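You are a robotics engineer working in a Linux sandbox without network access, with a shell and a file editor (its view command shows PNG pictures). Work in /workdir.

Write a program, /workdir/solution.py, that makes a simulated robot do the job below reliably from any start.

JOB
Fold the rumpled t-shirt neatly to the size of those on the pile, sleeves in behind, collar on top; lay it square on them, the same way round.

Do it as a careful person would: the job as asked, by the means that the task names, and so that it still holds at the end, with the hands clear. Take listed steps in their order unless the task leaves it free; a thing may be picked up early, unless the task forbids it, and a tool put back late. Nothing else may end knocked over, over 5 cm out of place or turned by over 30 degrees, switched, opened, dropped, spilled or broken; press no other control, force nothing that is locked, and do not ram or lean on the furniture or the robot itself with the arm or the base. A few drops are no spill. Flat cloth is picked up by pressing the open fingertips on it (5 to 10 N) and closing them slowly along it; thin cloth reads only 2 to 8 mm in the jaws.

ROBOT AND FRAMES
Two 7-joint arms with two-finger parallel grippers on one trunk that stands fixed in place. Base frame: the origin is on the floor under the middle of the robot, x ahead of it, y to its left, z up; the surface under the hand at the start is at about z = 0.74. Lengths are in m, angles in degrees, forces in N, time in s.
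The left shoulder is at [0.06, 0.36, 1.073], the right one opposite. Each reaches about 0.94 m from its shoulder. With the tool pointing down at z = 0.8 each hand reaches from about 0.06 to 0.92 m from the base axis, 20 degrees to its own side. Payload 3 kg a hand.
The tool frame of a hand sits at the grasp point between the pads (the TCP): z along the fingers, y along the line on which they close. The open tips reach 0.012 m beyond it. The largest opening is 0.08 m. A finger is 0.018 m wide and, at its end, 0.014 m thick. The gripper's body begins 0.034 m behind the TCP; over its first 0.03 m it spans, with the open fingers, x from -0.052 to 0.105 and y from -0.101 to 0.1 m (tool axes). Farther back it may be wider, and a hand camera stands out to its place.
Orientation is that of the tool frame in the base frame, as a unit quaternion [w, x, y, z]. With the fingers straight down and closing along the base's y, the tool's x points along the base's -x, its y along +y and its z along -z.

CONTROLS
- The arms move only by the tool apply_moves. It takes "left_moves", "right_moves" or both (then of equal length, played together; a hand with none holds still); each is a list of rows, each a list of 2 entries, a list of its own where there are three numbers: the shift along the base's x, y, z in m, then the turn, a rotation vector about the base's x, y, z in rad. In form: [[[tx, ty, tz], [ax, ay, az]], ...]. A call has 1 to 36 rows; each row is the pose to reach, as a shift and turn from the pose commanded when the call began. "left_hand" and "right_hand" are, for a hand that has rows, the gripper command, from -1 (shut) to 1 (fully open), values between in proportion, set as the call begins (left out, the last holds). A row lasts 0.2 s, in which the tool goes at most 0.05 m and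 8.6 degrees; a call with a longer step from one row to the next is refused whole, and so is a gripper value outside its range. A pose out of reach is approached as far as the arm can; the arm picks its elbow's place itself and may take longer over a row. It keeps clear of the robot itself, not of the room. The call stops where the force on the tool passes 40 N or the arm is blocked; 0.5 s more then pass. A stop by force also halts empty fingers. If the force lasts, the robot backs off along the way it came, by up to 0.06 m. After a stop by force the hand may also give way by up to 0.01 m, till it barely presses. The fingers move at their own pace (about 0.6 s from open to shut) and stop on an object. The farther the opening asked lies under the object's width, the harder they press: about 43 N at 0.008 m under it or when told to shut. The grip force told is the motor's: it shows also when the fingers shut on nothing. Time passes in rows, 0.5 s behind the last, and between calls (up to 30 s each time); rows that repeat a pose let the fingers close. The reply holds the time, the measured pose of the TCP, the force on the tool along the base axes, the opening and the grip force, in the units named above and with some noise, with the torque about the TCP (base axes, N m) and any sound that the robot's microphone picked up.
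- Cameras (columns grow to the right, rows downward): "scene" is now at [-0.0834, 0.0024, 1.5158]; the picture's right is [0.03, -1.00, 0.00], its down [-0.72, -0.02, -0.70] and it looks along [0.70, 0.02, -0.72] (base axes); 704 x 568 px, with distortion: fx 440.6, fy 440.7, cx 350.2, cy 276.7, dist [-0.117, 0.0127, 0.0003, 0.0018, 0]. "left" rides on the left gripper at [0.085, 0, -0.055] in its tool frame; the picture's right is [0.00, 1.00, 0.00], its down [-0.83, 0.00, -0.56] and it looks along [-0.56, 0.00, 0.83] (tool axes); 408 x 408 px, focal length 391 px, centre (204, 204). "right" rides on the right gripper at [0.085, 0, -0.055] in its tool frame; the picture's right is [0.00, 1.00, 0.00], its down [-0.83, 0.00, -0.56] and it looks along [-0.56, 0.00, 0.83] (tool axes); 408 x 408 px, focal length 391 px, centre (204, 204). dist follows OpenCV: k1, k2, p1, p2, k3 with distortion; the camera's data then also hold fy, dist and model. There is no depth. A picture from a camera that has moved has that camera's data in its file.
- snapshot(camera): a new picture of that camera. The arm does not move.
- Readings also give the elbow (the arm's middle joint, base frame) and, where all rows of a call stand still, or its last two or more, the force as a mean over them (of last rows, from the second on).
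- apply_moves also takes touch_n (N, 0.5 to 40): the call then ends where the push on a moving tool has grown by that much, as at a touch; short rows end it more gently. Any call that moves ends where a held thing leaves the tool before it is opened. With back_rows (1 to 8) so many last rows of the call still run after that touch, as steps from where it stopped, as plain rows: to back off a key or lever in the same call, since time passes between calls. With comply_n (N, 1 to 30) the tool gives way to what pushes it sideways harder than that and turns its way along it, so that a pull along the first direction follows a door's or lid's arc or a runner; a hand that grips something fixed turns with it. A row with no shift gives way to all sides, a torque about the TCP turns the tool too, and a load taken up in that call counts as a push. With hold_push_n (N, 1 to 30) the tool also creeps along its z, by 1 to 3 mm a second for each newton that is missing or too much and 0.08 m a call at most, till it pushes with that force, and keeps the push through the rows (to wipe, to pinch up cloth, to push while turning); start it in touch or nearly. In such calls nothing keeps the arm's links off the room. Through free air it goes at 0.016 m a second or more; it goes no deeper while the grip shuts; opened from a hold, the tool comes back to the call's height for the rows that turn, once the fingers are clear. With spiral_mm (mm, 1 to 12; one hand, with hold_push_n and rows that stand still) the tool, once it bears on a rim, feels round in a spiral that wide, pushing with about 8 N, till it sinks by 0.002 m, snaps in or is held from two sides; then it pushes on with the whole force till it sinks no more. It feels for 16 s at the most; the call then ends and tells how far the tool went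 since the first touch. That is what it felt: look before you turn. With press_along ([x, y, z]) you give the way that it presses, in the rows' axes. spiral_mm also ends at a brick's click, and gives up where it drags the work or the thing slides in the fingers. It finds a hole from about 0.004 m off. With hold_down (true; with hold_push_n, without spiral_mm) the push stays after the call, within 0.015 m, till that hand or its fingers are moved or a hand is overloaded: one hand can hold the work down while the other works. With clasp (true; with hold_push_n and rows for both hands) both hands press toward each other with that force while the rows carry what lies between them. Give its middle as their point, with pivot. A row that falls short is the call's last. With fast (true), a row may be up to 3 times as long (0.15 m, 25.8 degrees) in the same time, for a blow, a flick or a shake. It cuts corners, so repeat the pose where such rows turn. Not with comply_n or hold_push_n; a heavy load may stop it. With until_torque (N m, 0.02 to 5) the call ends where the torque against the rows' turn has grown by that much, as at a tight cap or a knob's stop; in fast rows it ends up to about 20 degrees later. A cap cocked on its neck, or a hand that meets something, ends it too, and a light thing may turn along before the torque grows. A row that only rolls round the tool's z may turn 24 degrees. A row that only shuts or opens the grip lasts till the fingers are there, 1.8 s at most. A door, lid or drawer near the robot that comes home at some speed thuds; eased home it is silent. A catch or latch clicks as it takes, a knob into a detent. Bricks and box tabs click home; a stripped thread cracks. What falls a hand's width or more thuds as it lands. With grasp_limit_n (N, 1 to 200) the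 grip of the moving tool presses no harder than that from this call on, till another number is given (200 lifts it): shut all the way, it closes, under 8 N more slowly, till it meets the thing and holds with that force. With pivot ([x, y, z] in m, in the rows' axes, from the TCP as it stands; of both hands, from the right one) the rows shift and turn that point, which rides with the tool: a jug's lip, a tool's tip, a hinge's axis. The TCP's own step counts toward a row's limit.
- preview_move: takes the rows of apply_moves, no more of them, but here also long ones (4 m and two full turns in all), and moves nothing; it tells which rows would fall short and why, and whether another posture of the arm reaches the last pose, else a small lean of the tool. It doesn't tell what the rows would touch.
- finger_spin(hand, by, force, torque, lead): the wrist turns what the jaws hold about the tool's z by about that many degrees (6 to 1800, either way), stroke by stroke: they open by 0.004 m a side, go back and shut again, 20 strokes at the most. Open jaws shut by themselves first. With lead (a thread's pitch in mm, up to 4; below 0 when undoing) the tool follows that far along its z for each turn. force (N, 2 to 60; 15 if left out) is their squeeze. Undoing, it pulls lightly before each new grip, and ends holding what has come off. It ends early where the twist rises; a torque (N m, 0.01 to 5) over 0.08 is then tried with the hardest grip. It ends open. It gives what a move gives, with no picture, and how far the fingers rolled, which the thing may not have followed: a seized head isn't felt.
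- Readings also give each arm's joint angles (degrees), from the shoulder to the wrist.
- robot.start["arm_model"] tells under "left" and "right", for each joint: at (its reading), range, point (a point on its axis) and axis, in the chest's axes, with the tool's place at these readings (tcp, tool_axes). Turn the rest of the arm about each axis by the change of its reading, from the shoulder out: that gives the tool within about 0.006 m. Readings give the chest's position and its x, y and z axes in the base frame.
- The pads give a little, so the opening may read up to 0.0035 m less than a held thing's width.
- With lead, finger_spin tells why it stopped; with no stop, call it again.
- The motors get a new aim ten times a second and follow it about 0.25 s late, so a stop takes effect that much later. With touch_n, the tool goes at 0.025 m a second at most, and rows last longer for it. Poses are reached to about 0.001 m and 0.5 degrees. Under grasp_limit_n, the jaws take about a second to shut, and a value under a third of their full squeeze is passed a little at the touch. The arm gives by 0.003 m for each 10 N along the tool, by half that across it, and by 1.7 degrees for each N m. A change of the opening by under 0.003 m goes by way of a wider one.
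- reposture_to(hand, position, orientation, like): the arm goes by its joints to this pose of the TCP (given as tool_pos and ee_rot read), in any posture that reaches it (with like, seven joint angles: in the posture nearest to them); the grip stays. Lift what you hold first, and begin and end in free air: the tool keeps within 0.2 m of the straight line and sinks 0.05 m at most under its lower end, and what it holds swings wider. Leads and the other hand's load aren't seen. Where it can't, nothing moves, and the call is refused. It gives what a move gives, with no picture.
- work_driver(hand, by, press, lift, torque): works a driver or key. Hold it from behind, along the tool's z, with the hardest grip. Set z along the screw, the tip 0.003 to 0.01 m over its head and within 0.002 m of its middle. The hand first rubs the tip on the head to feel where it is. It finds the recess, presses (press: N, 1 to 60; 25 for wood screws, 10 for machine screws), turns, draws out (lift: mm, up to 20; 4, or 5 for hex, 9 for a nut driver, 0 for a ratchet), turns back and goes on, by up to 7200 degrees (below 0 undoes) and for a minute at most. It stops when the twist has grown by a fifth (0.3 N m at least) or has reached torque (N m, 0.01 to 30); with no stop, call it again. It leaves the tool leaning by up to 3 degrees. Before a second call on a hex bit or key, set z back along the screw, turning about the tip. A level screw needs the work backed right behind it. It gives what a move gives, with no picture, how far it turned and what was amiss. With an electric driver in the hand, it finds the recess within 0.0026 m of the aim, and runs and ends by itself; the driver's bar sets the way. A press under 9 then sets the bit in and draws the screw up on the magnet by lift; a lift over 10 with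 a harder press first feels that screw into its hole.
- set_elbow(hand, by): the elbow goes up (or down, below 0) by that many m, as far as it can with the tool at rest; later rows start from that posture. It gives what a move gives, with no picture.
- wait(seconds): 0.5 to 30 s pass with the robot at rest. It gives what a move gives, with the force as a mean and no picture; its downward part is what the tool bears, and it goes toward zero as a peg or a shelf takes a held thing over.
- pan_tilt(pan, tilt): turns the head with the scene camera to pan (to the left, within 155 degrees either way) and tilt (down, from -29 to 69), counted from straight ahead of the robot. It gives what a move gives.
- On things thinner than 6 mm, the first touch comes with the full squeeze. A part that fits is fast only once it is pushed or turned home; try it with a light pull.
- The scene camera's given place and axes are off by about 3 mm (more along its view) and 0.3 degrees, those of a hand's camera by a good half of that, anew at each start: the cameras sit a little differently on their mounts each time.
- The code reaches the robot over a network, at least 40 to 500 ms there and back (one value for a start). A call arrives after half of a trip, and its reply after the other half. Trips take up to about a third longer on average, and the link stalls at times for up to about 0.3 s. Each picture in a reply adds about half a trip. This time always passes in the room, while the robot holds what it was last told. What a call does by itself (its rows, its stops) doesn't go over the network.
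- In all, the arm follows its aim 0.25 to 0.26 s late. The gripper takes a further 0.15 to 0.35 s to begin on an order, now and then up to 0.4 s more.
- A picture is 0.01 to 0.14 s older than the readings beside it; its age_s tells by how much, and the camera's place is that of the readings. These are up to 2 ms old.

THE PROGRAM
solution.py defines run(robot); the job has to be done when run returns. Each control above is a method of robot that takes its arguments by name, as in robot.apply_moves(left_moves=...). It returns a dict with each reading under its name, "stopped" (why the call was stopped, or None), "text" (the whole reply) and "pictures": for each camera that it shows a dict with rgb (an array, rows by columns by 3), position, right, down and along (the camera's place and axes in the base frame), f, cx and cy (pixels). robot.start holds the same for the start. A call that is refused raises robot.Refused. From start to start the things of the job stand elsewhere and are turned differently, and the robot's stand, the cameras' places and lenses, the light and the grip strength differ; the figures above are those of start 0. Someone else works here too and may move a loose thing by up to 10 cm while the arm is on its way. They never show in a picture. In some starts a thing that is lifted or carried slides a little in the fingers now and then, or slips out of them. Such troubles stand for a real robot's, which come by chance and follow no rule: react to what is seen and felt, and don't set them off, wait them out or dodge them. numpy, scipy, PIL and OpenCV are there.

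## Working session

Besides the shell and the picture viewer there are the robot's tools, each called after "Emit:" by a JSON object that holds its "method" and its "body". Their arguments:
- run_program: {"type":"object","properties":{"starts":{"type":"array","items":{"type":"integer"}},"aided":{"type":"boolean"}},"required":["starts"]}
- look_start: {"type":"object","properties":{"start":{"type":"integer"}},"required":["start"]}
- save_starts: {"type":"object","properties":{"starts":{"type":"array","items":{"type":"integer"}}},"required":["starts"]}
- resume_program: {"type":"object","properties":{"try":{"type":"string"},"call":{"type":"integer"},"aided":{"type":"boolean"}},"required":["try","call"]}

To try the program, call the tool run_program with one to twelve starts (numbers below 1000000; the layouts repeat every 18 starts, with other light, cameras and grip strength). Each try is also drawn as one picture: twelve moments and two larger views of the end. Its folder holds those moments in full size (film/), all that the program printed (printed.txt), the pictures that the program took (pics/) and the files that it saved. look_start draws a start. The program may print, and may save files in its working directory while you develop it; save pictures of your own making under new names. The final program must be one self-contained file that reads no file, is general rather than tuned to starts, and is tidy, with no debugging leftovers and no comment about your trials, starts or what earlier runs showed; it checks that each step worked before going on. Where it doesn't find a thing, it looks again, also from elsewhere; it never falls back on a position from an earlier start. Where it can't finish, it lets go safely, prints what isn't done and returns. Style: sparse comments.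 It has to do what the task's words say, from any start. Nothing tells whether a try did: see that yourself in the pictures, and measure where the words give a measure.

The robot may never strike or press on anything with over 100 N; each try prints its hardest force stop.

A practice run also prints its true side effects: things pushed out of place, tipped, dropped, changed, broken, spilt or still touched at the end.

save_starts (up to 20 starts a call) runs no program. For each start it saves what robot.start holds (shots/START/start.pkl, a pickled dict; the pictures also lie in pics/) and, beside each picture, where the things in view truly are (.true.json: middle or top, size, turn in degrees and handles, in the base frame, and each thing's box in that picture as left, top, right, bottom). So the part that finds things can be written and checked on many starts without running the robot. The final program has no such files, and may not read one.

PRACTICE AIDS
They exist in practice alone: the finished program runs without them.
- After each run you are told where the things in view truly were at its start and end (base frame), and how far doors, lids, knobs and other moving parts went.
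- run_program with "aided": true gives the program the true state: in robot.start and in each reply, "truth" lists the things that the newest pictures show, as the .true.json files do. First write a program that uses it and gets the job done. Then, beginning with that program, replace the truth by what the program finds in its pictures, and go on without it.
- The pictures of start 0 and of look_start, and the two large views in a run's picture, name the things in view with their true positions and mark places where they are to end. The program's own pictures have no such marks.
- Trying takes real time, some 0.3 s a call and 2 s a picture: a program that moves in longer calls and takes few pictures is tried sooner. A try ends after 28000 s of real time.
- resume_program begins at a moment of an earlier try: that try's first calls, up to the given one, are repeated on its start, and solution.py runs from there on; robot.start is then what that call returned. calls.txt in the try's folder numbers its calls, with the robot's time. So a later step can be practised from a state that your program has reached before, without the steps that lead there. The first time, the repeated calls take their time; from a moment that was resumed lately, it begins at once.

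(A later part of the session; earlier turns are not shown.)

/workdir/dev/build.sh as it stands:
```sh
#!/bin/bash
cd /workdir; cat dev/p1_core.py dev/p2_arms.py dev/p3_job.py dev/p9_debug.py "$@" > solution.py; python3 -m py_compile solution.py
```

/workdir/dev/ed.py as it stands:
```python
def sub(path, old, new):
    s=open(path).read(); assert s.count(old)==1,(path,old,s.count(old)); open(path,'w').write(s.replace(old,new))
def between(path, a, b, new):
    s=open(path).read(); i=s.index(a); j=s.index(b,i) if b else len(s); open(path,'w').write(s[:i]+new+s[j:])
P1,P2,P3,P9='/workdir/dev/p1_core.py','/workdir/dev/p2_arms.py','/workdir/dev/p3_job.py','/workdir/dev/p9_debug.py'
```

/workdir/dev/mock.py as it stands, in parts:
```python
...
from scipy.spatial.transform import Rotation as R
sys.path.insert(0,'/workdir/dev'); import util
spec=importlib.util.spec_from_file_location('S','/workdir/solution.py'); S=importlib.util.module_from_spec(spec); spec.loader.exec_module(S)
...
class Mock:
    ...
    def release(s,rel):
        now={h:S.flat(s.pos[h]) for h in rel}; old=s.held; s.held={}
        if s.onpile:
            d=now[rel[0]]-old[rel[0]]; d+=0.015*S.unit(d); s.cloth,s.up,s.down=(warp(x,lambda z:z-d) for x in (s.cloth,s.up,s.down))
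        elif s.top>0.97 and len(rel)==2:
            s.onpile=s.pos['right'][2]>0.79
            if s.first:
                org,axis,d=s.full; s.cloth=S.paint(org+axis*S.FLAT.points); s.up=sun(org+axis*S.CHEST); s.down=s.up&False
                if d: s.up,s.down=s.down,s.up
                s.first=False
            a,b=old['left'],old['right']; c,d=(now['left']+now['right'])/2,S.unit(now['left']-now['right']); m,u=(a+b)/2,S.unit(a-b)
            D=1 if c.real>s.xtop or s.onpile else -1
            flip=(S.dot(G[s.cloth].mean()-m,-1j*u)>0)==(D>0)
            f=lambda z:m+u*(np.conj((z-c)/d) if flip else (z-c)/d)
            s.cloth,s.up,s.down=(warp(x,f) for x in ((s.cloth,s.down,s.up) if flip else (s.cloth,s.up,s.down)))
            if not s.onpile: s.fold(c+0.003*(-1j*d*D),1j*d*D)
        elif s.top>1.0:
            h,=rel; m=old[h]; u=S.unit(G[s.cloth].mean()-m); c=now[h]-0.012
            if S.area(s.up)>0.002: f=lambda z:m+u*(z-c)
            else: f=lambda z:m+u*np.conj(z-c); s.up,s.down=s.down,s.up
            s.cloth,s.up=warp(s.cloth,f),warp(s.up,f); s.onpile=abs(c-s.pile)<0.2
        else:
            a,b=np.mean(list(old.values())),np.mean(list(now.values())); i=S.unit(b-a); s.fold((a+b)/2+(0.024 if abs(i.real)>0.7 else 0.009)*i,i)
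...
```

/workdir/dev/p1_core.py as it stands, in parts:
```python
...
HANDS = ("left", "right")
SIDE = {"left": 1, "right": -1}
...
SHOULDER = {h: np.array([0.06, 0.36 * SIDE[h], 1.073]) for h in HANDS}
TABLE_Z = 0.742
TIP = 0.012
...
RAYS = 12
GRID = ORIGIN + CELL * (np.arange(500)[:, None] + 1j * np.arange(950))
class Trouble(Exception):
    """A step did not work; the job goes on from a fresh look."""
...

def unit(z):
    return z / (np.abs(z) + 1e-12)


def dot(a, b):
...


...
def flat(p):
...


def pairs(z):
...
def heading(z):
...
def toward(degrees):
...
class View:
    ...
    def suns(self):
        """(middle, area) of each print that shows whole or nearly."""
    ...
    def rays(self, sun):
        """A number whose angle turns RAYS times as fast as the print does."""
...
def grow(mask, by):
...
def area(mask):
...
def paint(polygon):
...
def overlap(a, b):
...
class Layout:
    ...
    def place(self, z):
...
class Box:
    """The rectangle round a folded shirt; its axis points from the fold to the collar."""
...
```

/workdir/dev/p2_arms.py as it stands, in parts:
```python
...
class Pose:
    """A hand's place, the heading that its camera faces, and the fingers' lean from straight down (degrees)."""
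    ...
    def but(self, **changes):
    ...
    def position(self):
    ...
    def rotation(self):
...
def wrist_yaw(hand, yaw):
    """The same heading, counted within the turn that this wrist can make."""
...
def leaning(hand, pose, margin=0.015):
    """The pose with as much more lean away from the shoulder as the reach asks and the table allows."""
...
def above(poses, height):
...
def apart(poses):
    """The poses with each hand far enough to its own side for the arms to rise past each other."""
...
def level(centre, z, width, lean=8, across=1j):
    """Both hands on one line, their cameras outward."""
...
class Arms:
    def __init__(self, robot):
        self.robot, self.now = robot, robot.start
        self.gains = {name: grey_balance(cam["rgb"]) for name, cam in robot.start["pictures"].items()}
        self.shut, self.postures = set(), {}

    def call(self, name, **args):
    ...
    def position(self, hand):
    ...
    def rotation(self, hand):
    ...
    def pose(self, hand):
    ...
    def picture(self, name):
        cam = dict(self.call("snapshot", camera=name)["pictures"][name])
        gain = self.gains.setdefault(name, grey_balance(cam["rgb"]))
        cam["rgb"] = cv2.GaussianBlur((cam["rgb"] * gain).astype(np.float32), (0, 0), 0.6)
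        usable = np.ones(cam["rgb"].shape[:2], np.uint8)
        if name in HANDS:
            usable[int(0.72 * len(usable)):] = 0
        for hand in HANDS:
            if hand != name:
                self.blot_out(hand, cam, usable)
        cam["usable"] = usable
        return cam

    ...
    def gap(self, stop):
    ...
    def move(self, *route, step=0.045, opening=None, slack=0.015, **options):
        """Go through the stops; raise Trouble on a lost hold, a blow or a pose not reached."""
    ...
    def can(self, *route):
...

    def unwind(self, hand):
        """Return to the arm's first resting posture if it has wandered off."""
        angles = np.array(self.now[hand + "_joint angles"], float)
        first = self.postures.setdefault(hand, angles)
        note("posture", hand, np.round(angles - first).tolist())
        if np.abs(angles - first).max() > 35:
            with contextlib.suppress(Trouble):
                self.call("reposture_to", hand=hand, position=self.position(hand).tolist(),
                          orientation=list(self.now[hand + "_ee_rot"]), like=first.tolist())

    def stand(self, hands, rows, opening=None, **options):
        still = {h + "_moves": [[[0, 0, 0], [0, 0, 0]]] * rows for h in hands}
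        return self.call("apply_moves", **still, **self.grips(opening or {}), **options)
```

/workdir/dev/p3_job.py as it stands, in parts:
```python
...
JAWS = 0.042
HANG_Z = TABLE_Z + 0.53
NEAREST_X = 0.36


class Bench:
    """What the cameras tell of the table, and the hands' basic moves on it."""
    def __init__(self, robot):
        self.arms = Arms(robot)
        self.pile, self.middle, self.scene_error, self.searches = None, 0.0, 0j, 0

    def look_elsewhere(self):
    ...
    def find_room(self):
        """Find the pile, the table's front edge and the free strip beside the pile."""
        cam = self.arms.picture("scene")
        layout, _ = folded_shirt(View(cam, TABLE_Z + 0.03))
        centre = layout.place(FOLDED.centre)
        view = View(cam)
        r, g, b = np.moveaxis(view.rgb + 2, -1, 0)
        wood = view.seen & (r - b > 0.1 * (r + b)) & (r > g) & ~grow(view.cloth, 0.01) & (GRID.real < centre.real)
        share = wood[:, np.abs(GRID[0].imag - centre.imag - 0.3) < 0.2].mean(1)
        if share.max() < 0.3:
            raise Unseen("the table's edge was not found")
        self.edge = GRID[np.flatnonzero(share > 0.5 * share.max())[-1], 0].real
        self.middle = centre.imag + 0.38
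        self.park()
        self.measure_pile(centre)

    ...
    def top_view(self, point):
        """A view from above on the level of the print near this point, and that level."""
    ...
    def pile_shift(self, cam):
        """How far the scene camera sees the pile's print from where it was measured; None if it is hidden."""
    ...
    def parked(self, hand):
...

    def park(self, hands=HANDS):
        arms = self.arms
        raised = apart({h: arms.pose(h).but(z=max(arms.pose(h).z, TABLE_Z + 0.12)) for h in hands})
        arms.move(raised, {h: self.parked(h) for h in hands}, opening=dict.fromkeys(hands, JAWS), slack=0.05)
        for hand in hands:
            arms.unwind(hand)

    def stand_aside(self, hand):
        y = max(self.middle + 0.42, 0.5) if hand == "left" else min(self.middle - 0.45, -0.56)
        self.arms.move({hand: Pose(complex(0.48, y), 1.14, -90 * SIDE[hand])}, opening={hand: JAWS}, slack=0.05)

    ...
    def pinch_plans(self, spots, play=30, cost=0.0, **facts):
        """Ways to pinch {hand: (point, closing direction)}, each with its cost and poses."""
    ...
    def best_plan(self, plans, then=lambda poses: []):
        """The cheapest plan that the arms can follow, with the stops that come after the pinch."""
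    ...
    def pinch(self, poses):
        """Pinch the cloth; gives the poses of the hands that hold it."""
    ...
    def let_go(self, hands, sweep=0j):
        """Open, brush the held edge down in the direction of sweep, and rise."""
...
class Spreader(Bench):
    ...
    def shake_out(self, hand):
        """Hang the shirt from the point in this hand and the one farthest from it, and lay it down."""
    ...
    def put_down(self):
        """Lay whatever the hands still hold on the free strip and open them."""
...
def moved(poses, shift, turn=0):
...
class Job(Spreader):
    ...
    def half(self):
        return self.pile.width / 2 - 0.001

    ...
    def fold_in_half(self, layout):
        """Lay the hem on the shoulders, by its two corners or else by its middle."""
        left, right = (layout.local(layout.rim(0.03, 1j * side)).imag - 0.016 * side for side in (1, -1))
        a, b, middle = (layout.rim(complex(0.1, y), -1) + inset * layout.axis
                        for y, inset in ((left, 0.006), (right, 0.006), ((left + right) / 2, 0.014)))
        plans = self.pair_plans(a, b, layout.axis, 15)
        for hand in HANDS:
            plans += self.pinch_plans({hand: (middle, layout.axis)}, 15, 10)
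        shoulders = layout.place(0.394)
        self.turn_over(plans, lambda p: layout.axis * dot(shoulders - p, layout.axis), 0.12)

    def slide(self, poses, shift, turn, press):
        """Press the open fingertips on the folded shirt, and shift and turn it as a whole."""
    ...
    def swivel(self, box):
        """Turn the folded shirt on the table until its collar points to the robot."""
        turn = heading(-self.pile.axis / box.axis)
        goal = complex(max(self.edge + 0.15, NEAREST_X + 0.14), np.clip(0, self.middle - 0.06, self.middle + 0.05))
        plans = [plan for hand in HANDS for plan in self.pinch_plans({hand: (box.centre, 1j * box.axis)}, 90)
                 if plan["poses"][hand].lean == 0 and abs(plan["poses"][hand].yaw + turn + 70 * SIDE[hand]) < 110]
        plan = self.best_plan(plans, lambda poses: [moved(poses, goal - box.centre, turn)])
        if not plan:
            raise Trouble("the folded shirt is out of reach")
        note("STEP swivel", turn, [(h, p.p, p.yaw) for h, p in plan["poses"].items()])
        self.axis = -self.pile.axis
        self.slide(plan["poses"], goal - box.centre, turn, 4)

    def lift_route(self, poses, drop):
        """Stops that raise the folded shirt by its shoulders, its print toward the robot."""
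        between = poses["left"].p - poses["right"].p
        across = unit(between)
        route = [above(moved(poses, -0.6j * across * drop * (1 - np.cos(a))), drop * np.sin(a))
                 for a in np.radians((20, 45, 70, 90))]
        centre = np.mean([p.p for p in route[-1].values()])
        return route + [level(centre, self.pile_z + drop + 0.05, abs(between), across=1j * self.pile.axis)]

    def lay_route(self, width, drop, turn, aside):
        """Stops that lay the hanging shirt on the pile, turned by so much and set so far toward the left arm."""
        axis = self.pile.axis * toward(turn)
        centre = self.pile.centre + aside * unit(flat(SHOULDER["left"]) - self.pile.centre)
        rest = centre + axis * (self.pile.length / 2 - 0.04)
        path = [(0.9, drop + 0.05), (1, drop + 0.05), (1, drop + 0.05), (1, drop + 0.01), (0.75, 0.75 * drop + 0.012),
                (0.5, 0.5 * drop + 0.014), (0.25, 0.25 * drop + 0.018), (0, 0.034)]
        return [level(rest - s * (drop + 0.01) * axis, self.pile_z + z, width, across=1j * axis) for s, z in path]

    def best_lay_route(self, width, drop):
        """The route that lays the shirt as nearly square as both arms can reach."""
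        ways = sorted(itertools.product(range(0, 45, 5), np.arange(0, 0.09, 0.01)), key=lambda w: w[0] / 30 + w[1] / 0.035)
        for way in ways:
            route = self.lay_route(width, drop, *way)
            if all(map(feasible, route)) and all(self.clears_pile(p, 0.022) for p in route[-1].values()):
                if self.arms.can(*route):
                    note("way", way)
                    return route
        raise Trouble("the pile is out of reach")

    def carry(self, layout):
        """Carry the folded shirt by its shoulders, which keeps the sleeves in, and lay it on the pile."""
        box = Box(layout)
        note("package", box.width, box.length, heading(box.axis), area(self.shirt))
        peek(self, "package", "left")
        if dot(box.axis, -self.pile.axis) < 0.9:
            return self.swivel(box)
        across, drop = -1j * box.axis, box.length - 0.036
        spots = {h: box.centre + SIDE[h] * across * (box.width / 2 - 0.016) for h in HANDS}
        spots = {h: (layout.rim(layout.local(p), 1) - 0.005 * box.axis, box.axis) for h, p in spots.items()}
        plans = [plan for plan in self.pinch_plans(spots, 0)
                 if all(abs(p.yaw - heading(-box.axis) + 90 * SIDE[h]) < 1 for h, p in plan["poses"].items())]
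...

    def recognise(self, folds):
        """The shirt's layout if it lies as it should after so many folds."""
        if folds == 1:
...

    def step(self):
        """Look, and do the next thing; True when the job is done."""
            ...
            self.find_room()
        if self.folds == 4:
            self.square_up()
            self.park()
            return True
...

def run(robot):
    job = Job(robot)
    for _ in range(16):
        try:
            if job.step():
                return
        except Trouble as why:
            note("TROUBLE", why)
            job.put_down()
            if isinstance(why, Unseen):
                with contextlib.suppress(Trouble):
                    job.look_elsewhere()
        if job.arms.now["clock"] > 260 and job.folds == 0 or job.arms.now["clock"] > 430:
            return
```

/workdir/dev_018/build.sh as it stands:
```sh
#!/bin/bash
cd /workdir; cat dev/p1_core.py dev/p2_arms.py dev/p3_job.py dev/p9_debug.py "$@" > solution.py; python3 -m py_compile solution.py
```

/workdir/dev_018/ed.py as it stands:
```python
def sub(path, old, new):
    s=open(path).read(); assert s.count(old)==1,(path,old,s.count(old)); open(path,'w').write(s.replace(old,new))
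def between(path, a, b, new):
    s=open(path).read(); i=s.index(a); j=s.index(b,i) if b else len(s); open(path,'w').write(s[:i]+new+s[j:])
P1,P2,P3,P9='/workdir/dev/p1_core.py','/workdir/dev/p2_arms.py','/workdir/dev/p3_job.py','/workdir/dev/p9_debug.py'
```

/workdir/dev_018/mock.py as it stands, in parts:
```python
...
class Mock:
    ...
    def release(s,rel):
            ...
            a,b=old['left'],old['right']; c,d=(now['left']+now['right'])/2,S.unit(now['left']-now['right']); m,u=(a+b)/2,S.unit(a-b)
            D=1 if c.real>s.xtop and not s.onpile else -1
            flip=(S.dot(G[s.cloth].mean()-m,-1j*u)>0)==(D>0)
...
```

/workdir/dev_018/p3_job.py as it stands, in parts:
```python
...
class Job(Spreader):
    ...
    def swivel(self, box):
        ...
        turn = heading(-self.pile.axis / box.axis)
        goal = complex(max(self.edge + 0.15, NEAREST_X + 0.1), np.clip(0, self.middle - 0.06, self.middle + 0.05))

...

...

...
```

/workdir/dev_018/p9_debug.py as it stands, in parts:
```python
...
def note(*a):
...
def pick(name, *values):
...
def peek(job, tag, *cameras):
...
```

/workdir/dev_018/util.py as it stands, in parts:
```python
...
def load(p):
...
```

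```bash
cd /workdir; grep -H -E "^FINAL|^package" runs/018*/log.txt | sed 's/runs.018_start//; s/.log.txt//' | tail -30; cat shots/0/pics/000_scene.true.json | python3 -c "
import json,sys
t=json.load(sys.stdin); t=t if isinstance(t,list) else t.get('things',t)
for x in t:
    if 'shirt' in json.dumps(x): print(x)"
```

```text
36:package 0.189 0.216 -90.753 0.04
36:package 0.187 0.218 -175.429 0.04
36:FINAL 0.033 (-0.004-0.006j) (-0.114-0.108j) (0.095+0.09j) 0.0 0.788
37:package 0.186 0.218 -90.073 0.039
37:package 0.191 0.216 -177.951 0.039
37:FINAL 0.032 (0.005-0.009j) (-0.111-0.1j) (0.097+0.093j) 0.0 0.885
39:package 0.192 0.22 90.015 0.04
39:FINAL 0.03 (-0.004-0.002j) (-0.115-0.109j) (0.097+0.091j) 0.0 0.86
41:package 0.186 0.217 -90.594 0.039
41:package 0.185 0.219 -176.757 0.04
41:FINAL 0.03 (-0-0.003j) (-0.111-0.103j) (0.095+0.093j) 0.0 0.861
42:package 0.191 0.22 91.065 0.041
42:FINAL 0.024 (0.006+0.008j) (-0.113-0.119j) (0.102+0.125j) 0.003 0.874
47:package 0.192 0.208 -90.687 0.039
47:package 0.192 0.215 -178.247 0.04
47:FINAL 0.035 (0.024+0.028j) (-0.096-0.08j) (0.1+0.141j) 0.005 0.571
48:package 0.187 0.219 91.76 0.04
51:package 0.185 0.217 -92.837 0.04
51:package 0.182 0.219 -176.263 0.04
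51:FINAL 0.031 (0.006-0.013j) (-0.106-0.104j) (0.101+0.114j) 0.001 0.839
52:package 0.19 0.21 -89.488 0.039
52:package 0.187 0.216 -176.793 0.039
52:FINAL 0.029 (0.002-0.009j) (-0.111-0.106j) (0.096+0.089j) 0.0 0.872
53:package 0.181 0.214 -89.98 0.038
53:package 0.185 0.213 -176.077 0.039
53:FINAL 0.027 (0.002-0.001j) (-0.109-0.103j) (0.096+0.093j) 0.0 0.852
{'name': 'teal t-shirt', 'centre': [0.662, -0.037, 0.762], 'corners': [[0.551, -0.023, 0.755], [0.639, -0.129, 0.757], [0.773, -0.036, 0.75], [0.641, 0.09, 0.745]], 'top_z': 0.805, 'box': [322, 244, 414, 312]}
{'name': 'folded teal t-shirt', 'centre': [0.615, -0.329, 0.771], 'size': [0.189, 0.229, 0.021], 'yaw': -89.0, 'tilt': 0, 'foot_top_z': [0.761, 0.782], 'box': [457, 255, 548, 327]}
{'name': 'folded teal t-shirt', 'centre': [0.625, -0.325, 0.75], 'size': [0.189, 0.229, 0.021], 'yaw': -91.0, 'tilt': 0, 'foot_top_z': [0.738, 0.762], 'box': [453, 262, 540, 331]}
```

```bash
cd /workdir; cat > /tmp/e.py <<'E'
import sys; sys.path.insert(0,'/workdir/dev')
from ed import *
between(P2,'    def unwind(self','    def stand(self','''    def reposture(self, hand, pose):
        """Go to a pose by the joints, in the posture nearest to the arm's first."""
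        self.call("reposture_to", hand=hand, position=pose.position.tolist(),
                  orientation=np.roll(pose.rotation.as_quat(), 1).tolist(), like=self.postures[hand].tolist())

    def unwind(self, hand):
        """Return to the arm's first resting posture if it has wandered off."""
        angles = np.array(self.now[hand + "_joint angles"], float)
        if hand not in self.rested:
            self.rested.add(hand)
            self.postures[hand] = angles
        note("posture", hand, np.round(angles - self.postures[hand]).tolist())
        if np.abs(angles - self.postures[hand]).max() > 35:
            with contextlib.suppress(Trouble):
                self.reposture(hand, self.pose(hand))

''')
sub(P2,'''        self.shut, self.postures = set(), {}
''','''        self.postures = {h: np.array(self.now[h + "_joint angles"], float) for h in HANDS}
        self.shut, self.rested = set(), set()
''')
between(P3,'    def park(self','    def stand_aside','''    def park(self):
        arms = self.arms
        raised = apart({h: arms.pose(h).but(z=max(arms.pose(h).z, TABLE_Z + 0.12)) for h in HANDS})
        try:
            arms.move(raised, {h: self.parked(h) for h in HANDS}, opening=dict.fromkeys(HANDS, JAWS), slack=0.05)
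        except Trouble:
            if min(arms.pose(h).z for h in HANDS) < TABLE_Z + 0.09:
                raise
            for hand in sorted(HANDS, key=lambda h: arms.gap({h: self.parked(h)})):
                arms.reposture(hand, self.parked(hand))
        for hand in HANDS:
            arms.unwind(hand)

''')
sub(P3,'return self.pile.width / 2 - 0.001','return self.pile.width / 2 + 0.001')
sub(P3,'layout.place(0.394)','layout.place(0.388)')
sub(P3,'max(self.edge + 0.15, NEAREST_X + 0.14)','max(self.edge + 0.15, NEAREST_X + 0.1)')
between(P3,'    def lift_route(self','    def recognise','''    def lift_route(self, poses, drop):
        """Stops that raise the folded shirt by its fold, its print away from the robot."""
        between = poses["left"].p - poses["right"].p
        route = [above(moved(poses, 0.6j * unit(between) * drop * (1 - np.cos(a))), drop * np.sin(a))
                 for a in np.radians((20, 45, 70, 90))]
        centre = np.mean([p.p for p in route[-1].values()])
        return route + [level(centre, self.pile_z + drop + 0.045, abs(between), across=1j * self.pile.axis)]

    def lay_route(self, width, drop, turn, aside):
        """Stops that lay the hanging shirt on the pile, turned by so much and set so far toward the left arm."""
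        axis = self.pile.axis * toward(turn)
        centre = self.pile.centre + aside * unit(flat(SHOULDER["left"]) - self.pile.centre)
        rest = centre + axis * (0.016 - drop / 2 + 0.004j)
        path = [(0.8, drop + 0.045), (1, drop + 0.045), (1, drop + 0.045), (1, drop + 0.005), (0.75, 0.75 * drop + 0.008),
                (0.5, 0.5 * drop + 0.01), (0.25, 0.25 * drop + 0.015), (0, 0.032)]
        return [level(rest + s * (drop + 0.01) * axis, self.pile_z + z, width, across=1j * axis) for s, z in path]

    def best_lay_route(self, before, width, drop):
        """The route that lays the shirt as nearly square as both arms can reach, after the stops before it."""
        ways = itertools.product(range(0, 45, 5), np.arange(0, 0.09, 0.01))
        for way in sorted(ways, key=lambda way: way[0] / 30 + way[1] / 0.035):
            if pick("force", 0, 1, 1) and (way[0] < 20 or way[1] < 0.02): continue
            route = self.lay_route(width, drop, *way)
            if all(map(feasible, route)) and self.arms.can(*before, *route):
                note("way", way)
                return route
        raise Trouble("the pile is out of reach")

    def carry(self, layout):
        """Carry the folded shirt by both ends of its fold, which keeps it flat, and lay it on the pile."""
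        box = Box(layout)
        note("package", box.width, box.length, heading(box.axis), area(self.shirt))
        peek(self, "package", "left")
        across, drop = -1j * box.axis, box.length - 0.012
        spots = {h: (box.fold + 0.004 * box.axis + SIDE[h] * across * (box.width / 2 - 0.018), box.axis) for h in HANDS}
        plans = [plan for plan in self.pinch_plans(spots, 0)
                 if all(abs(p.yaw - heading(-box.axis) + 90 * SIDE[h]) < 1 for h, p in plan["poses"].items())]
        plan = dot(box.axis, -self.pile.axis) > 0.9 and self.best_plan(plans, lambda poses: self.lift_route(poses, drop))
        if not plan:
            return self.swivel(box)
        note("STEP carry", plan["cost"], [(h, p.p, p.yaw, p.lean) for h, p in plan["poses"].items()])
        held = self.pinch(plan["poses"])
        lift, width = self.lift_route(held, drop), abs(held["left"].p - held["right"].p) + 0.003
        route = self.best_lay_route(lift, width, drop)
        self.folds = 4
        self.arms.move(*lift, step=0.04, slack=0.03)
        shift = self.pile_shift(self.arms.picture("scene"))
        if shift and abs(shift) > 0.008:
            note("shift", shift)
            self.pile.fold += shift
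            self.sun += shift
            route = self.best_lay_route([], width, drop)
        self.arms.move(*route, step=0.035, slack=0.02)
        peek(self, "laid")
        self.let_go(HANDS, 0.025j * unit(route[-1]["left"].p - route[-1]["right"].p))

    def on_pile(self, point, z, closing):
        """The pose in which the nearer hand sets its fingertips round a point on the pile."""
        hand = min(HANDS, key=lambda h: abs(point - flat(SHOULDER[h])))
        yaws = [wrist_yaw(hand, heading(closing) + turn) for turn in (90, -90)]
        return {hand: Pose(point, z + TIP, min(yaws, key=lambda yaw: abs(yaw + 90 * SIDE[hand])))}

    def inspect(self):
        """The shirt on top of the pile: its level, how far it is off and turned, and what is amiss with it."""
        self.park()
        view, z = self.top_view(self.pile.centre)
        sun, size = min(view.suns(), key=lambda s: abs(s[0] - self.sun), default=(self.sun, 0))
        mask = view.cloth & (np.abs(GRID - self.pile.centre) < 0.25)
        mask = grow(grow(mask, -0.004), 0.004)
        under, corners = paint(self.pile.corners(-0.005)), self.pile.corners(0) - self.sun
        turns = (heading(view.rays(sun) / self.rays) + 360 * np.arange(-2, 3)) / RAYS
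        turn = max(turns, key=lambda t: overlap(mask, under | paint(sun + corners * toward(t))))
        off = sun + (self.pile.centre - self.sun - 0.008 * self.pile.axis) * toward(turn) - self.pile.centre
        low, high = np.percentile(pairs((GRID[mask] - self.pile.centre) / self.pile.axis), (0.5, 99.5), 0)
        spare = np.array([low, high]) * [[-1], [1]] - [self.pile.length / 2, self.pile.width / 2]
        flaws = {"is creased": size < 0.72 * self.sun_area or z > self.pile_z + 0.045,
                 "is not square": abs(turn) > 7 or abs(off) > 0.018,
                 "stands out over the others": spare.max() > 0.026 or spare.sum(0).max() > 0.038}
        note("FINAL", z - self.pile_z, off / self.pile.axis, turn, spare.ravel().tolist(), size / self.sun_area, abs(view.rays(sun) / self.rays), [k for k, v in flaws.items() if v])
        return z, off, turn, " and ".join(flaw for flaw, found in flaws.items() if found)

    def settle(self):
        """Square the shirt up on the pile; True if it then lies well, else it goes back to the table."""
        try:
            z, off, turn, flaw = self.inspect()
            for _ in range(3):
                if z < self.pile_z + 0.008 or abs(off) > 0.075 or abs(off) < 0.011 and abs(turn) < 4:
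                    break
                note("STEP square", -off, -turn)
                self.slide(self.on_pile(self.pile.centre + off, z, self.pile.axis * toward(turn)), -off, -turn, pick("press", 2, 4))
                z, off, turn, flaw = self.inspect()
        except Unseen:
            z, flaw = self.pile_z + 0.03, "does not lie print up"
        if z < self.pile_z + 0.008:
            self.folds = 0
            raise Trouble("the shirt is not on the pile")
        if not flaw:
            return True
        if self.arms.now["clock"] > LAST_START:
            raise Spent(f"the shirt on the pile {flaw}")
        note("STEP take off", flaw)
        self.folds = self.passes = 0
        (hand, pose), = self.pinch(self.on_pile(self.sun, z, self.pile.axis)).items()
        self.arms.move({hand: leaning(hand, pose.but(z=HANG_Z))}, slack=0.05)
        peek(self, "off")
        self.shake_out(hand)
        raise Spent("dev")
        return False

''')
between(P3,'''        if self.folds == 4:''','''        self.park()
        shift''','''        if self.folds == 4:
            return self.settle()
''')
between(P3,'def run(robot)',None,'''def run(robot):
    job, troubles, why = Job(robot), 0, "the time ran out"
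    while troubles < 8 and job.arms.now["clock"] < TIME_LIMIT:
        try:
            if job.step():
                why = None
                break
            troubles = 0
        except Spent as error:
            why = error
            break
        except Trouble as error:
            note("TROUBLE", error)
            troubles, why = troubles + 1, error
            job.put_down()
            if isinstance(error, Unseen):
                job.look_elsewhere()
        if job.arms.now["clock"] > 260 and job.folds == 0: break
    with contextlib.suppress(Trouble):
        job.park()
    print(f"Not done: {why}." if why else "The shirt lies folded on the pile.")
''')
sub(P3,'''        for hand in HANDS:
            self.stand_aside(hand)
        self.arms.call("pan_tilt", pan=(0, -25, 25)[self.searches % 3], tilt=46)
''','''        with contextlib.suppress(Trouble):
            self.park()
            for hand in HANDS:
                self.stand_aside(hand)
        with contextlib.suppress(Trouble):
            self.arms.call("pan_tilt", pan=(0, -25, 25)[self.searches % 3], tilt=46)
''')
sub(P3,'self.pile, self.middle, self.scene_error, self.searches = None, 0.0, 0j, 0','self.pile, self.edge, self.middle, self.scene_error, self.searches = None, 0.3, 0.0, 0j, 0')
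sub(P3,'''NEAREST_X = 0.36
''','''NEAREST_X = 0.36
LAST_START = 1300
TIME_LIMIT = 1900
''')
sub(P1,'''def unit(z):''','''class Spent(Exception):
    """There is no time left to begin anew."""


def unit(z):''')
M='/workdir/dev/mock.py'
sub(M,"D=1 if c.real>s.xtop or s.onpile else -1","D=1 if c.real>s.xtop and not s.onpile else -1")
E
python3 /tmp/e.py && dev/build.sh && (python3 dev/mock.py 1 0 9 17 > /tmp/a.txt 2>&1 & python3 dev/mock.py 1 11 8 3 > /tmp/b.txt 2>&1; wait); cat /tmp/a.txt /tmp/b.txt | sed -E 's/\[\[(left|right)[^|]*//g'
```

```text
The shirt lies folded on the pile.
0 STEP edge 1.245 0.306 0.45 | lay_away (0.838+0.046j) 0.45 | STEP crease 0.025 | lay_toward (0.428+0.046j) (0.885+0.046j) 0.337 | STEP turn 1 0.033 | STEP turn 2 2.356 | STEP swivel -90.333 | STEP carry 0.7 | way [0,0.0] | FINAL 0.014 (0.019-0.004j) -1.287 [-0.004,-0.004,0.012,0.004] 1.003 1.025 [is not square] | STEP square (-0.019+0.004j) 1.287 | FINAL 0.014 (-0+0j) 0.286 [0.002,-0.004,-0.004,0.008] 0.999 0.98 []
The shirt lies folded on the pile.
9 STEP edge 1.24 0.306 0.45 | lay_away (0.848-0.004j) 0.45 | STEP crease 0.025 | lay_toward (0.478-0.004j) (0.935-0.004j) 0.337 | STEP turn 1 0.266 | STEP turn 2 2.759 | STEP swivel -90.637 | STEP carry 0.7 | way [20,0.02] | FINAL 0.015 (0.006+0.018j) 19.61 [0.01,-0.002,0.006,0.04] 0.997 0.995 [is not square,stands out over the other | STEP square (-0.006-0.018j) -19.61 | FINAL 0.014 (-0+0j) -0.129 [0.0,-0.004,-0.004,0.008] 1.01 0.988 []
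The shirt lies folded on the pile.
17 STEP edge 1.446 0.307 0.45 | lay_toward (0.37+0.344j) (0.77+0.344j) 0.45 | STEP crease 0.151 | lay_toward (0.37+0.344j) (0.816+0.344j) 0.336 | STEP turn 1 0.022 | STEP turn 2 10.134 | STEP swivel 89.606 | STEP carry 0.7 | way [0,0.0] | FINAL 0.013 (0.016+0.015j) -0.207 [-0.004,-0.002,0.01,0.004] 1.014 0.937 [is not square] | STEP square (-0.016-0.015j) 0.207 | FINAL 0.015 (0.001-0j) 0.509 [-0.004,0.012,-0.004,-0.004] 1.009 0.93 []
The shirt lies folded on the pile.
11 STEP edge 1.419 0.309 0.45 | lay_away (0.818-0.106j) 0.45 | STEP crease 0.025 | lay_toward (0.428-0.106j) (0.884-0.106j) 0.336 | STEP turn 1 0.031 | STEP turn 2 2.335 | STEP swivel -90.299 | STEP carry 0.7 | way [25,0.04] | FINAL 0.015 (-0.002+0.036j) 24.235 [0.024,-0.004,-0.002,0.048] 1.001 0.966 [is not square,stands out over the  | STEP square (0.002-0.036j) -24.235 | FINAL 0.016 (-0+0j) -0.102 [0.0,-0.004,-0.004,0.008] 0.998 0.968 []
The shirt lies folded on the pile.
8 STEP edge 1.405 0.306 0.45 | lay_away (0.83-0.056j) 0.45 | STEP crease 0.024 | lay_toward (0.41-0.056j) (0.866-0.056j) 0.336 | STEP turn 1 0.031 | STEP turn 2 2.235 | STEP swivel -90.307 | STEP carry 0.7 | way [20,0.02] | FINAL 0.014 (0.009+0.02j) 19.845 [0.008,-0.004,0.01,0.04] 0.992 0.957 [is not square,stands out over the other | STEP square (-0.01-0.02j) -19.845 | FINAL 0.014 0j -0.025 [0.002,-0.004,-0.004,0.008] 1.001 0.963 []
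The shirt lies folded on the pile.
3 STEP edge 1.434 0.308 0.45 | lay_away (0.8+0.146j) 0.45 | STEP crease 0.024 | lay_toward (0.41+0.146j) (0.867+0.146j) 0.337 | STEP turn 1 0.268 | STEP turn 2 2.425 | STEP swivel -90.399 | STEP carry 0.7 | way [20,0.02] | FINAL 0.015 (0.005+0.018j) 19.821 [0.01,-0.002,0.004,0.04] 1.008 0.979 [is not square,stands out over the othe | STEP square (-0.005-0.018j) -19.821 | FINAL 0.015 (-0-0j) -0.08 [0.0,-0.004,-0.004,0.008] 1.011 0.939 []
```

Emit:
{"method": "run_program", "body": {"starts": [72,73,74,75,77,80,81,83,84,89,99,101]}}

```text
start 72: the program ran to its end; ended at 412 s after 228 calls; force stops 0; side effects: none; picture: runs/020_start72/film.png
truly, at the start (base frame, m): teal t-shirt middle [0.662, -0.037, 0.762]; folded teal t-shirt middle [0.615, -0.33, 0.771], turned -89.0 degrees; folded teal t-shirt middle [0.625, -0.326, 0.75], turned -91.0 degrees; capacitor block middle [0.63, -0.541, 0.766], turned -90.0 degrees; power resistor block middle [0.565, -0.541, 0.762], turned -90.0 degrees; diode block middle [0.695, -0.541, 0.76], turned 90.0 degrees; yellow lamp block middle [0.76, -0.541, 0.763], turned -90.0 degrees; switch block middle [0.725, 0.405, 0.749], turned -90.0 degrees; toggle block middle [0.63, -0.593, 0.765], turned 90.0 degrees; dimmer block middle [0.695, -0.593, 0.764], turned -90.0 degrees; diode block middle [0.565, -0.593, 0.76], turned -90.0 degrees; power resistor block middle [0.825, -0.541, 0.762], turned -90.0 degrees
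truly, at the end (base frame, m): teal t-shirt middle [0.614, 0.124, 0.749]; folded teal t-shirt middle [0.615, -0.33, 0.771], turned -89.0 degrees; folded teal t-shirt middle [0.625, -0.326, 0.75], turned -91.0 degrees; switch block middle [0.725, 0.405, 0.749], turned -90.0 degrees; saddle clip middle [0.785, 0.405, 0.749], turned -90.0 degrees
Not done: the fingers shut on nothing.

start 73: the program ran to its end; ended at 291 s after 161 calls; force stops 0; side effects: none; picture: runs/020_start73/film.png
truly, at the start (base frame, m): teal t-shirt middle [0.593, -0.026, 0.762]; folded teal t-shirt middle [0.515, -0.33, 0.771], turned -89.0 degrees; folded teal t-shirt middle [0.525, -0.326, 0.75], turned -91.0 degrees; diode block middle [0.595, -0.541, 0.76], turned 90.0 degrees; switch block middle [0.625, 0.405, 0.749], turned -90.0 degrees; yellow lamp block middle [0.66, -0.541, 0.763], turned -90.0 degrees; capacitor block middle [0.53, -0.541, 0.766], turned -90.0 degrees; saddle clip middle [0.685, 0.405, 0.749], turned -90.0 degrees; power resistor block middle [0.725, -0.541, 0.762], turned -90.0 degrees; power resistor block middle [0.465, -0.541, 0.762], turned -90.0 degrees; dimmer block middle [0.595, -0.593, 0.764], turned -90.0 degrees; buzzer block middle [0.66, -0.593, 0.762], turned -90.0 degrees; buggy motor middle [0.755, 0.432, 0.747], turned 180.0 degrees; toggle block middle [0.53, -0.593, 0.765], turned 90.0 degrees; bulb block middle [0.725, -0.593, 0.766], turned 90.0 degrees; diode block middle [0.465, -0.593, 0.76], turned -90.0 degrees
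truly, at the end (base frame, m): teal t-shirt middle [0.548, 0.078, 0.744]; folded teal t-shirt middle [0.515, -0.33, 0.771], turned -89.0 degrees; folded teal t-shirt middle [0.525, -0.326, 0.75], turned -91.0 degrees; switch block middle [0.625, 0.405, 0.749], turned -90.0 degrees; saddle clip middle [0.685, 0.405, 0.749], turned -90.0 degrees
Not done: the cloth slipped out of a hand.

start 74: the program ran to its end; ended at 377 s after 214 calls; force stops 0; side effects: none; picture: runs/020_start74/film.png
truly, at the start (base frame, m): teal t-shirt middle [0.675, -0.026, 0.762]; folded teal t-shirt middle [0.615, -0.279, 0.771], turned -89.0 degrees; folded teal t-shirt middle [0.625, -0.275, 0.75], turned -91.0 degrees; power resistor block middle [0.565, -0.491, 0.762], turned -90.0 degrees; capacitor block middle [0.63, -0.491, 0.766], turned -90.0 degrees; diode block middle [0.695, -0.491, 0.76], turned 90.0 degrees; diode block middle [0.565, -0.543, 0.76], turned -90.0 degrees; toggle block middle [0.63, -0.543, 0.765], turned 90.0 degrees; yellow lamp block middle [0.76, -0.491, 0.763], turned -90.0 degrees; dimmer block middle [0.695, -0.543, 0.764], turned -90.0 degrees; buzzer block middle [0.76, -0.543, 0.762], turned -90.0 degrees; power resistor block middle [0.825, -0.491, 0.762], turned -90.0 degrees; bulb block middle [0.825, -0.543, 0.766], turned 90.0 degrees
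truly, at the end (base frame, m): teal t-shirt middle [0.549, -0.069, 0.768]; folded teal t-shirt middle [0.615, -0.279, 0.771], turned -89.0 degrees; folded teal t-shirt middle [0.625, -0.275, 0.75], turned -91.0 degrees; switch block middle [0.725, 0.455, 0.749], turned -90.0 degrees; saddle clip middle [0.785, 0.455, 0.749], turned -90.0 degrees
Not done: the trailing tip is out of reach.

start 75: the program ran to its end; ended at 411 s after 243 calls; force stops 0; side effects: none; picture: runs/020_start75/film.png
truly, at the start (base frame, m): teal t-shirt middle [0.649, 0.061, 0.762]; folded teal t-shirt middle [0.565, -0.23, 0.771], turned -89.0 degrees; folded teal t-shirt middle [0.575, -0.226, 0.75], turned -91.0 degrees; capacitor block middle [0.58, -0.441, 0.766], turned -90.0 degrees; diode block middle [0.645, -0.441, 0.76], turned 90.0 degrees; power resistor block middle [0.515, -0.441, 0.762], turned -90.0 degrees; yellow lamp block middle [0.71, -0.441, 0.763], turned -90.0 degrees; toggle block middle [0.58, -0.493, 0.765], turned 90.0 degrees; dimmer block middle [0.645, -0.493, 0.764], turned -90.0 degrees; diode block middle [0.515, -0.493, 0.76], turned -90.0 degrees; power resistor block middle [0.775, -0.441, 0.762], turned -90.0 degrees; buzzer block middle [0.71, -0.493, 0.762], turned -90.0 degrees; bulb block middle [0.775, -0.493, 0.766], turned 90.0 degrees
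truly, at the end (base frame, m): teal t-shirt middle [0.499, -0.024, 0.768]; folded teal t-shirt middle [0.565, -0.23, 0.771], turned -89.0 degrees; folded teal t-shirt middle [0.575, -0.226, 0.75], turned -91.0 degrees; switch block middle [0.675, 0.505, 0.749], turned -90.0 degrees; saddle clip middle [0.735, 0.505, 0.749], turned -90.0 degrees
Not done: the trailing tip is out of reach.

start 77: the program ran to its end; ended at 401 s after 212 calls; force stops 0; side effects: none; picture: runs/020_start77/film.png
truly, at the start (base frame, m): teal t-shirt middle [0.719, 0.063, 0.762]; folded teal t-shirt middle [0.665, -0.279, 0.771], turned -89.0 degrees; folded teal t-shirt middle [0.675, -0.275, 0.75], turned -91.0 degrees; switch block middle [0.775, 0.455, 0.749], turned -90.0 degrees; saddle clip middle [0.835, 0.455, 0.749], turned -90.0 degrees; power resistor block middle [0.615, -0.491, 0.762], turned -90.0 degrees; capacitor block middle [0.68, -0.491, 0.766], turned -90.0 degrees
truly, at the end (base frame, m): teal t-shirt middle [0.596, -0.085, 0.769]; folded teal t-shirt middle [0.665, -0.28, 0.771], turned -89.0 degrees; folded teal t-shirt middle [0.675, -0.275, 0.75], turned -91.0 degrees; switch block middle [0.775, 0.455, 0.749], turned -90.0 degrees; saddle clip middle [0.835, 0.455, 0.749], turned -90.0 degrees
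Not done: the trailing tip is out of reach.

start 80: the program ran to its end; ended at 394 s after 237 calls; force stops 0; side effects: none; picture: runs/020_start80/film.png
truly, at the start (base frame, m): teal t-shirt middle [0.59, -0.116, 0.762]; folded teal t-shirt middle [0.515, -0.429, 0.771], turned -89.0 degrees; folded teal t-shirt middle [0.525, -0.425, 0.75], turned -91.0 degrees; switch block middle [0.625, 0.305, 0.749], turned -90.0 degrees; power resistor block middle [0.465, -0.641, 0.762], turned -90.0 degrees; saddle clip middle [0.685, 0.305, 0.749], turned -90.0 degrees; capacitor block middle [0.53, -0.641, 0.766], turned -90.0 degrees; diode block middle [0.465, -0.693, 0.76], turned -90.0 degrees; diode block middle [0.595, -0.641, 0.76], turned 90.0 degrees
truly, at the end (base frame, m): teal t-shirt middle [0.453, -0.242, 0.772]; folded teal t-shirt middle [0.515, -0.43, 0.771], turned -89.0 degrees; folded teal t-shirt middle [0.525, -0.425, 0.75], turned -91.0 degrees; switch block middle [0.625, 0.305, 0.749], turned -90.0 degrees; saddle clip middle [0.685, 0.305, 0.749], turned -90.0 degrees
Not done: the trailing tip is out of reach.

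start 81: the program ran to its end; ended at 451 s after 263 calls; force stops 0; side effects: none; picture: runs/020_start81/film.png
truly, at the start (base frame, m): teal t-shirt middle [0.693, -0.079, 0.762]; folded teal t-shirt middle [0.665, -0.379, 0.771], turned -89.0 degrees; folded teal t-shirt middle [0.675, -0.375, 0.75], turned -91.0 degrees; switch block middle [0.775, 0.355, 0.749], turned -90.0 degrees; saddle clip middle [0.835, 0.355, 0.749], turned -90.0 degrees; power resistor block middle [0.615, -0.591, 0.762], turned -90.0 degrees; capacitor block middle [0.68, -0.591, 0.766], turned -90.0 degrees; buggy motor middle [0.905, 0.382, 0.747], turned -180.0 degrees; diode block middle [0.615, -0.643, 0.76], turned -90.0 degrees
truly, at the end (base frame, m): teal t-shirt middle [0.602, -0.125, 0.765]; folded teal t-shirt middle [0.665, -0.379, 0.771], turned -89.0 degrees; folded teal t-shirt middle [0.675, -0.375, 0.75], turned -91.0 degrees; switch block middle [0.775, 0.355, 0.749], turned -90.0 degrees; saddle clip middle [0.835, 0.355, 0.749], turned -90.0 degrees
Not done: the trailing tip is out of reach.

start 83: the program ran to its end; ended at 440 s after 275 calls; force stops 1, the hardest at 40 N; side effects: none; picture: runs/020_start83/film.png
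truly, at the start (base frame, m): teal t-shirt middle [0.64, -0.182, 0.762]; folded teal t-shirt middle [0.615, -0.479, 0.771], turned -89.0 degrees; folded teal t-shirt middle [0.625, -0.475, 0.75], turned -91.0 degrees; switch block middle [0.725, 0.255, 0.749], turned -90.0 degrees
truly, at the end (base frame, m): teal t-shirt middle [0.549, -0.259, 0.766]; folded teal t-shirt middle [0.615, -0.48, 0.771], turned -89.0 degrees; folded teal t-shirt middle [0.625, -0.475, 0.75], turned -91.0 degrees; switch block middle [0.725, 0.255, 0.749], turned -90.0 degrees; saddle clip middle [0.785, 0.255, 0.749], turned -90.0 degrees
Not done: the trailing tip is out of reach.

start 84: the program ran to its end; ended at 433 s after 224 calls; force stops 0; side effects: none; picture: runs/020_start84/film.png
truly, at the start (base frame, m): teal t-shirt middle [0.535, -0.031, 0.762]; folded teal t-shirt middle [0.565, -0.329, 0.771], turned -89.0 degrees; folded teal t-shirt middle [0.575, -0.325, 0.75], turned -91.0 degrees; power resistor block middle [0.515, -0.541, 0.762], turned -90.0 degrees; capacitor block middle [0.58, -0.541, 0.766], turned -90.0 degrees; diode block middle [0.645, -0.541, 0.76], turned 90.0 degrees; diode block middle [0.515, -0.593, 0.76], turned -90.0 degrees; toggle block middle [0.58, -0.593, 0.765], turned 90.0 degrees; yellow lamp block middle [0.71, -0.541, 0.763], turned -90.0 degrees; dimmer block middle [0.645, -0.593, 0.764], turned -90.0 degrees; buzzer block middle [0.71, -0.593, 0.762], turned -90.0 degrees
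truly, at the end (base frame, m): teal t-shirt middle [0.597, -0.019, 0.753]; folded teal t-shirt middle [0.565, -0.329, 0.771], turned -89.0 degrees; folded teal t-shirt middle [0.575, -0.325, 0.75], turned -91.0 degrees; switch block middle [0.675, 0.405, 0.749], turned -90.0 degrees; saddle clip middle [0.735, 0.405, 0.749], turned -90.0 degrees
Not done: dev.

start 89: the program ran to its end; ended at 297 s after 149 calls; force stops 1, the hardest at 40 N; side effects: none; picture: runs/020_start89/film.png
truly, at the start (base frame, m): teal t-shirt middle [0.583, 0.263, 0.762]; folded teal t-shirt middle [0.565, -0.029, 0.771], turned -89.0 degrees; folded teal t-shirt middle [0.575, -0.025, 0.75], turned -91.0 degrees; power resistor block middle [0.515, -0.241, 0.762], turned -90.0 degrees; capacitor block middle [0.58, -0.241, 0.766], turned -90.0 degrees; diode block middle [0.515, -0.293, 0.76], turned -90.0 degrees; diode block middle [0.645, -0.241, 0.76], turned 90.0 degrees; toggle block middle [0.58, -0.293, 0.765], turned 90.0 degrees; dimmer block middle [0.645, -0.293, 0.764], turned -90.0 degrees; yellow lamp block middle [0.71, -0.241, 0.763], turned -90.0 degrees; buzzer block middle [0.71, -0.293, 0.762], turned -90.0 degrees; power resistor block middle [0.775, -0.241, 0.762], turned -90.0 degrees
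truly, at the end (base frame, m): teal t-shirt middle [0.597, 0.364, 0.746]; folded teal t-shirt middle [0.565, -0.029, 0.771], turned -89.0 degrees; folded teal t-shirt middle [0.575, -0.025, 0.75], turned -91.0 degrees; switch block middle [0.675, 0.705, 0.749], turned -90.0 degrees; saddle clip middle [0.735, 0.705, 0.749], turned -90.0 degrees
Not done: the time ran out.

start 99: the program ran to its end; ended at 278 s after 168 calls; force stops 0; side effects: none; picture: runs/020_start99/film.png
truly, at the start (base frame, m): teal t-shirt middle [0.693, -0.079, 0.762]; folded teal t-shirt middle [0.665, -0.379, 0.771], turned -89.0 degrees; folded teal t-shirt middle [0.675, -0.375, 0.75], turned -91.0 degrees; power resistor block middle [0.615, -0.591, 0.762], turned -90.0 degrees
truly, at the end (base frame, m): teal t-shirt middle [0.651, -0.011, 0.744]; folded teal t-shirt middle [0.665, -0.379, 0.771], turned -89.0 degrees; folded teal t-shirt middle [0.675, -0.375, 0.75], turned -91.0 degrees; switch block middle [0.775, 0.355, 0.749], turned -90.0 degrees; saddle clip middle [0.835, 0.355, 0.749], turned -90.0 degrees
Not done: the fingers shut on nothing.

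start 101: the program ran to its end; ended at 352 s after 211 calls; force stops 0; side effects: none; picture: runs/020_start101/film.png
truly, at the start (base frame, m): teal t-shirt middle [0.64, -0.182, 0.762]; folded teal t-shirt middle [0.615, -0.48, 0.771], turned -89.0 degrees; folded teal t-shirt middle [0.625, -0.476, 0.75], turned -91.0 degrees
truly, at the end (base frame, m): teal t-shirt middle [0.561, -0.265, 0.768]; folded teal t-shirt middle [0.615, -0.48, 0.771], turned -89.0 degrees; folded teal t-shirt middle [0.625, -0.476, 0.75], turned -91.0 degrees; switch block middle [0.725, 0.255, 0.749], turned -90.0 degrees; saddle clip middle [0.785, 0.255, 0.749], turned -90.0 degrees
Not done: the trailing tip is out of reach.
```

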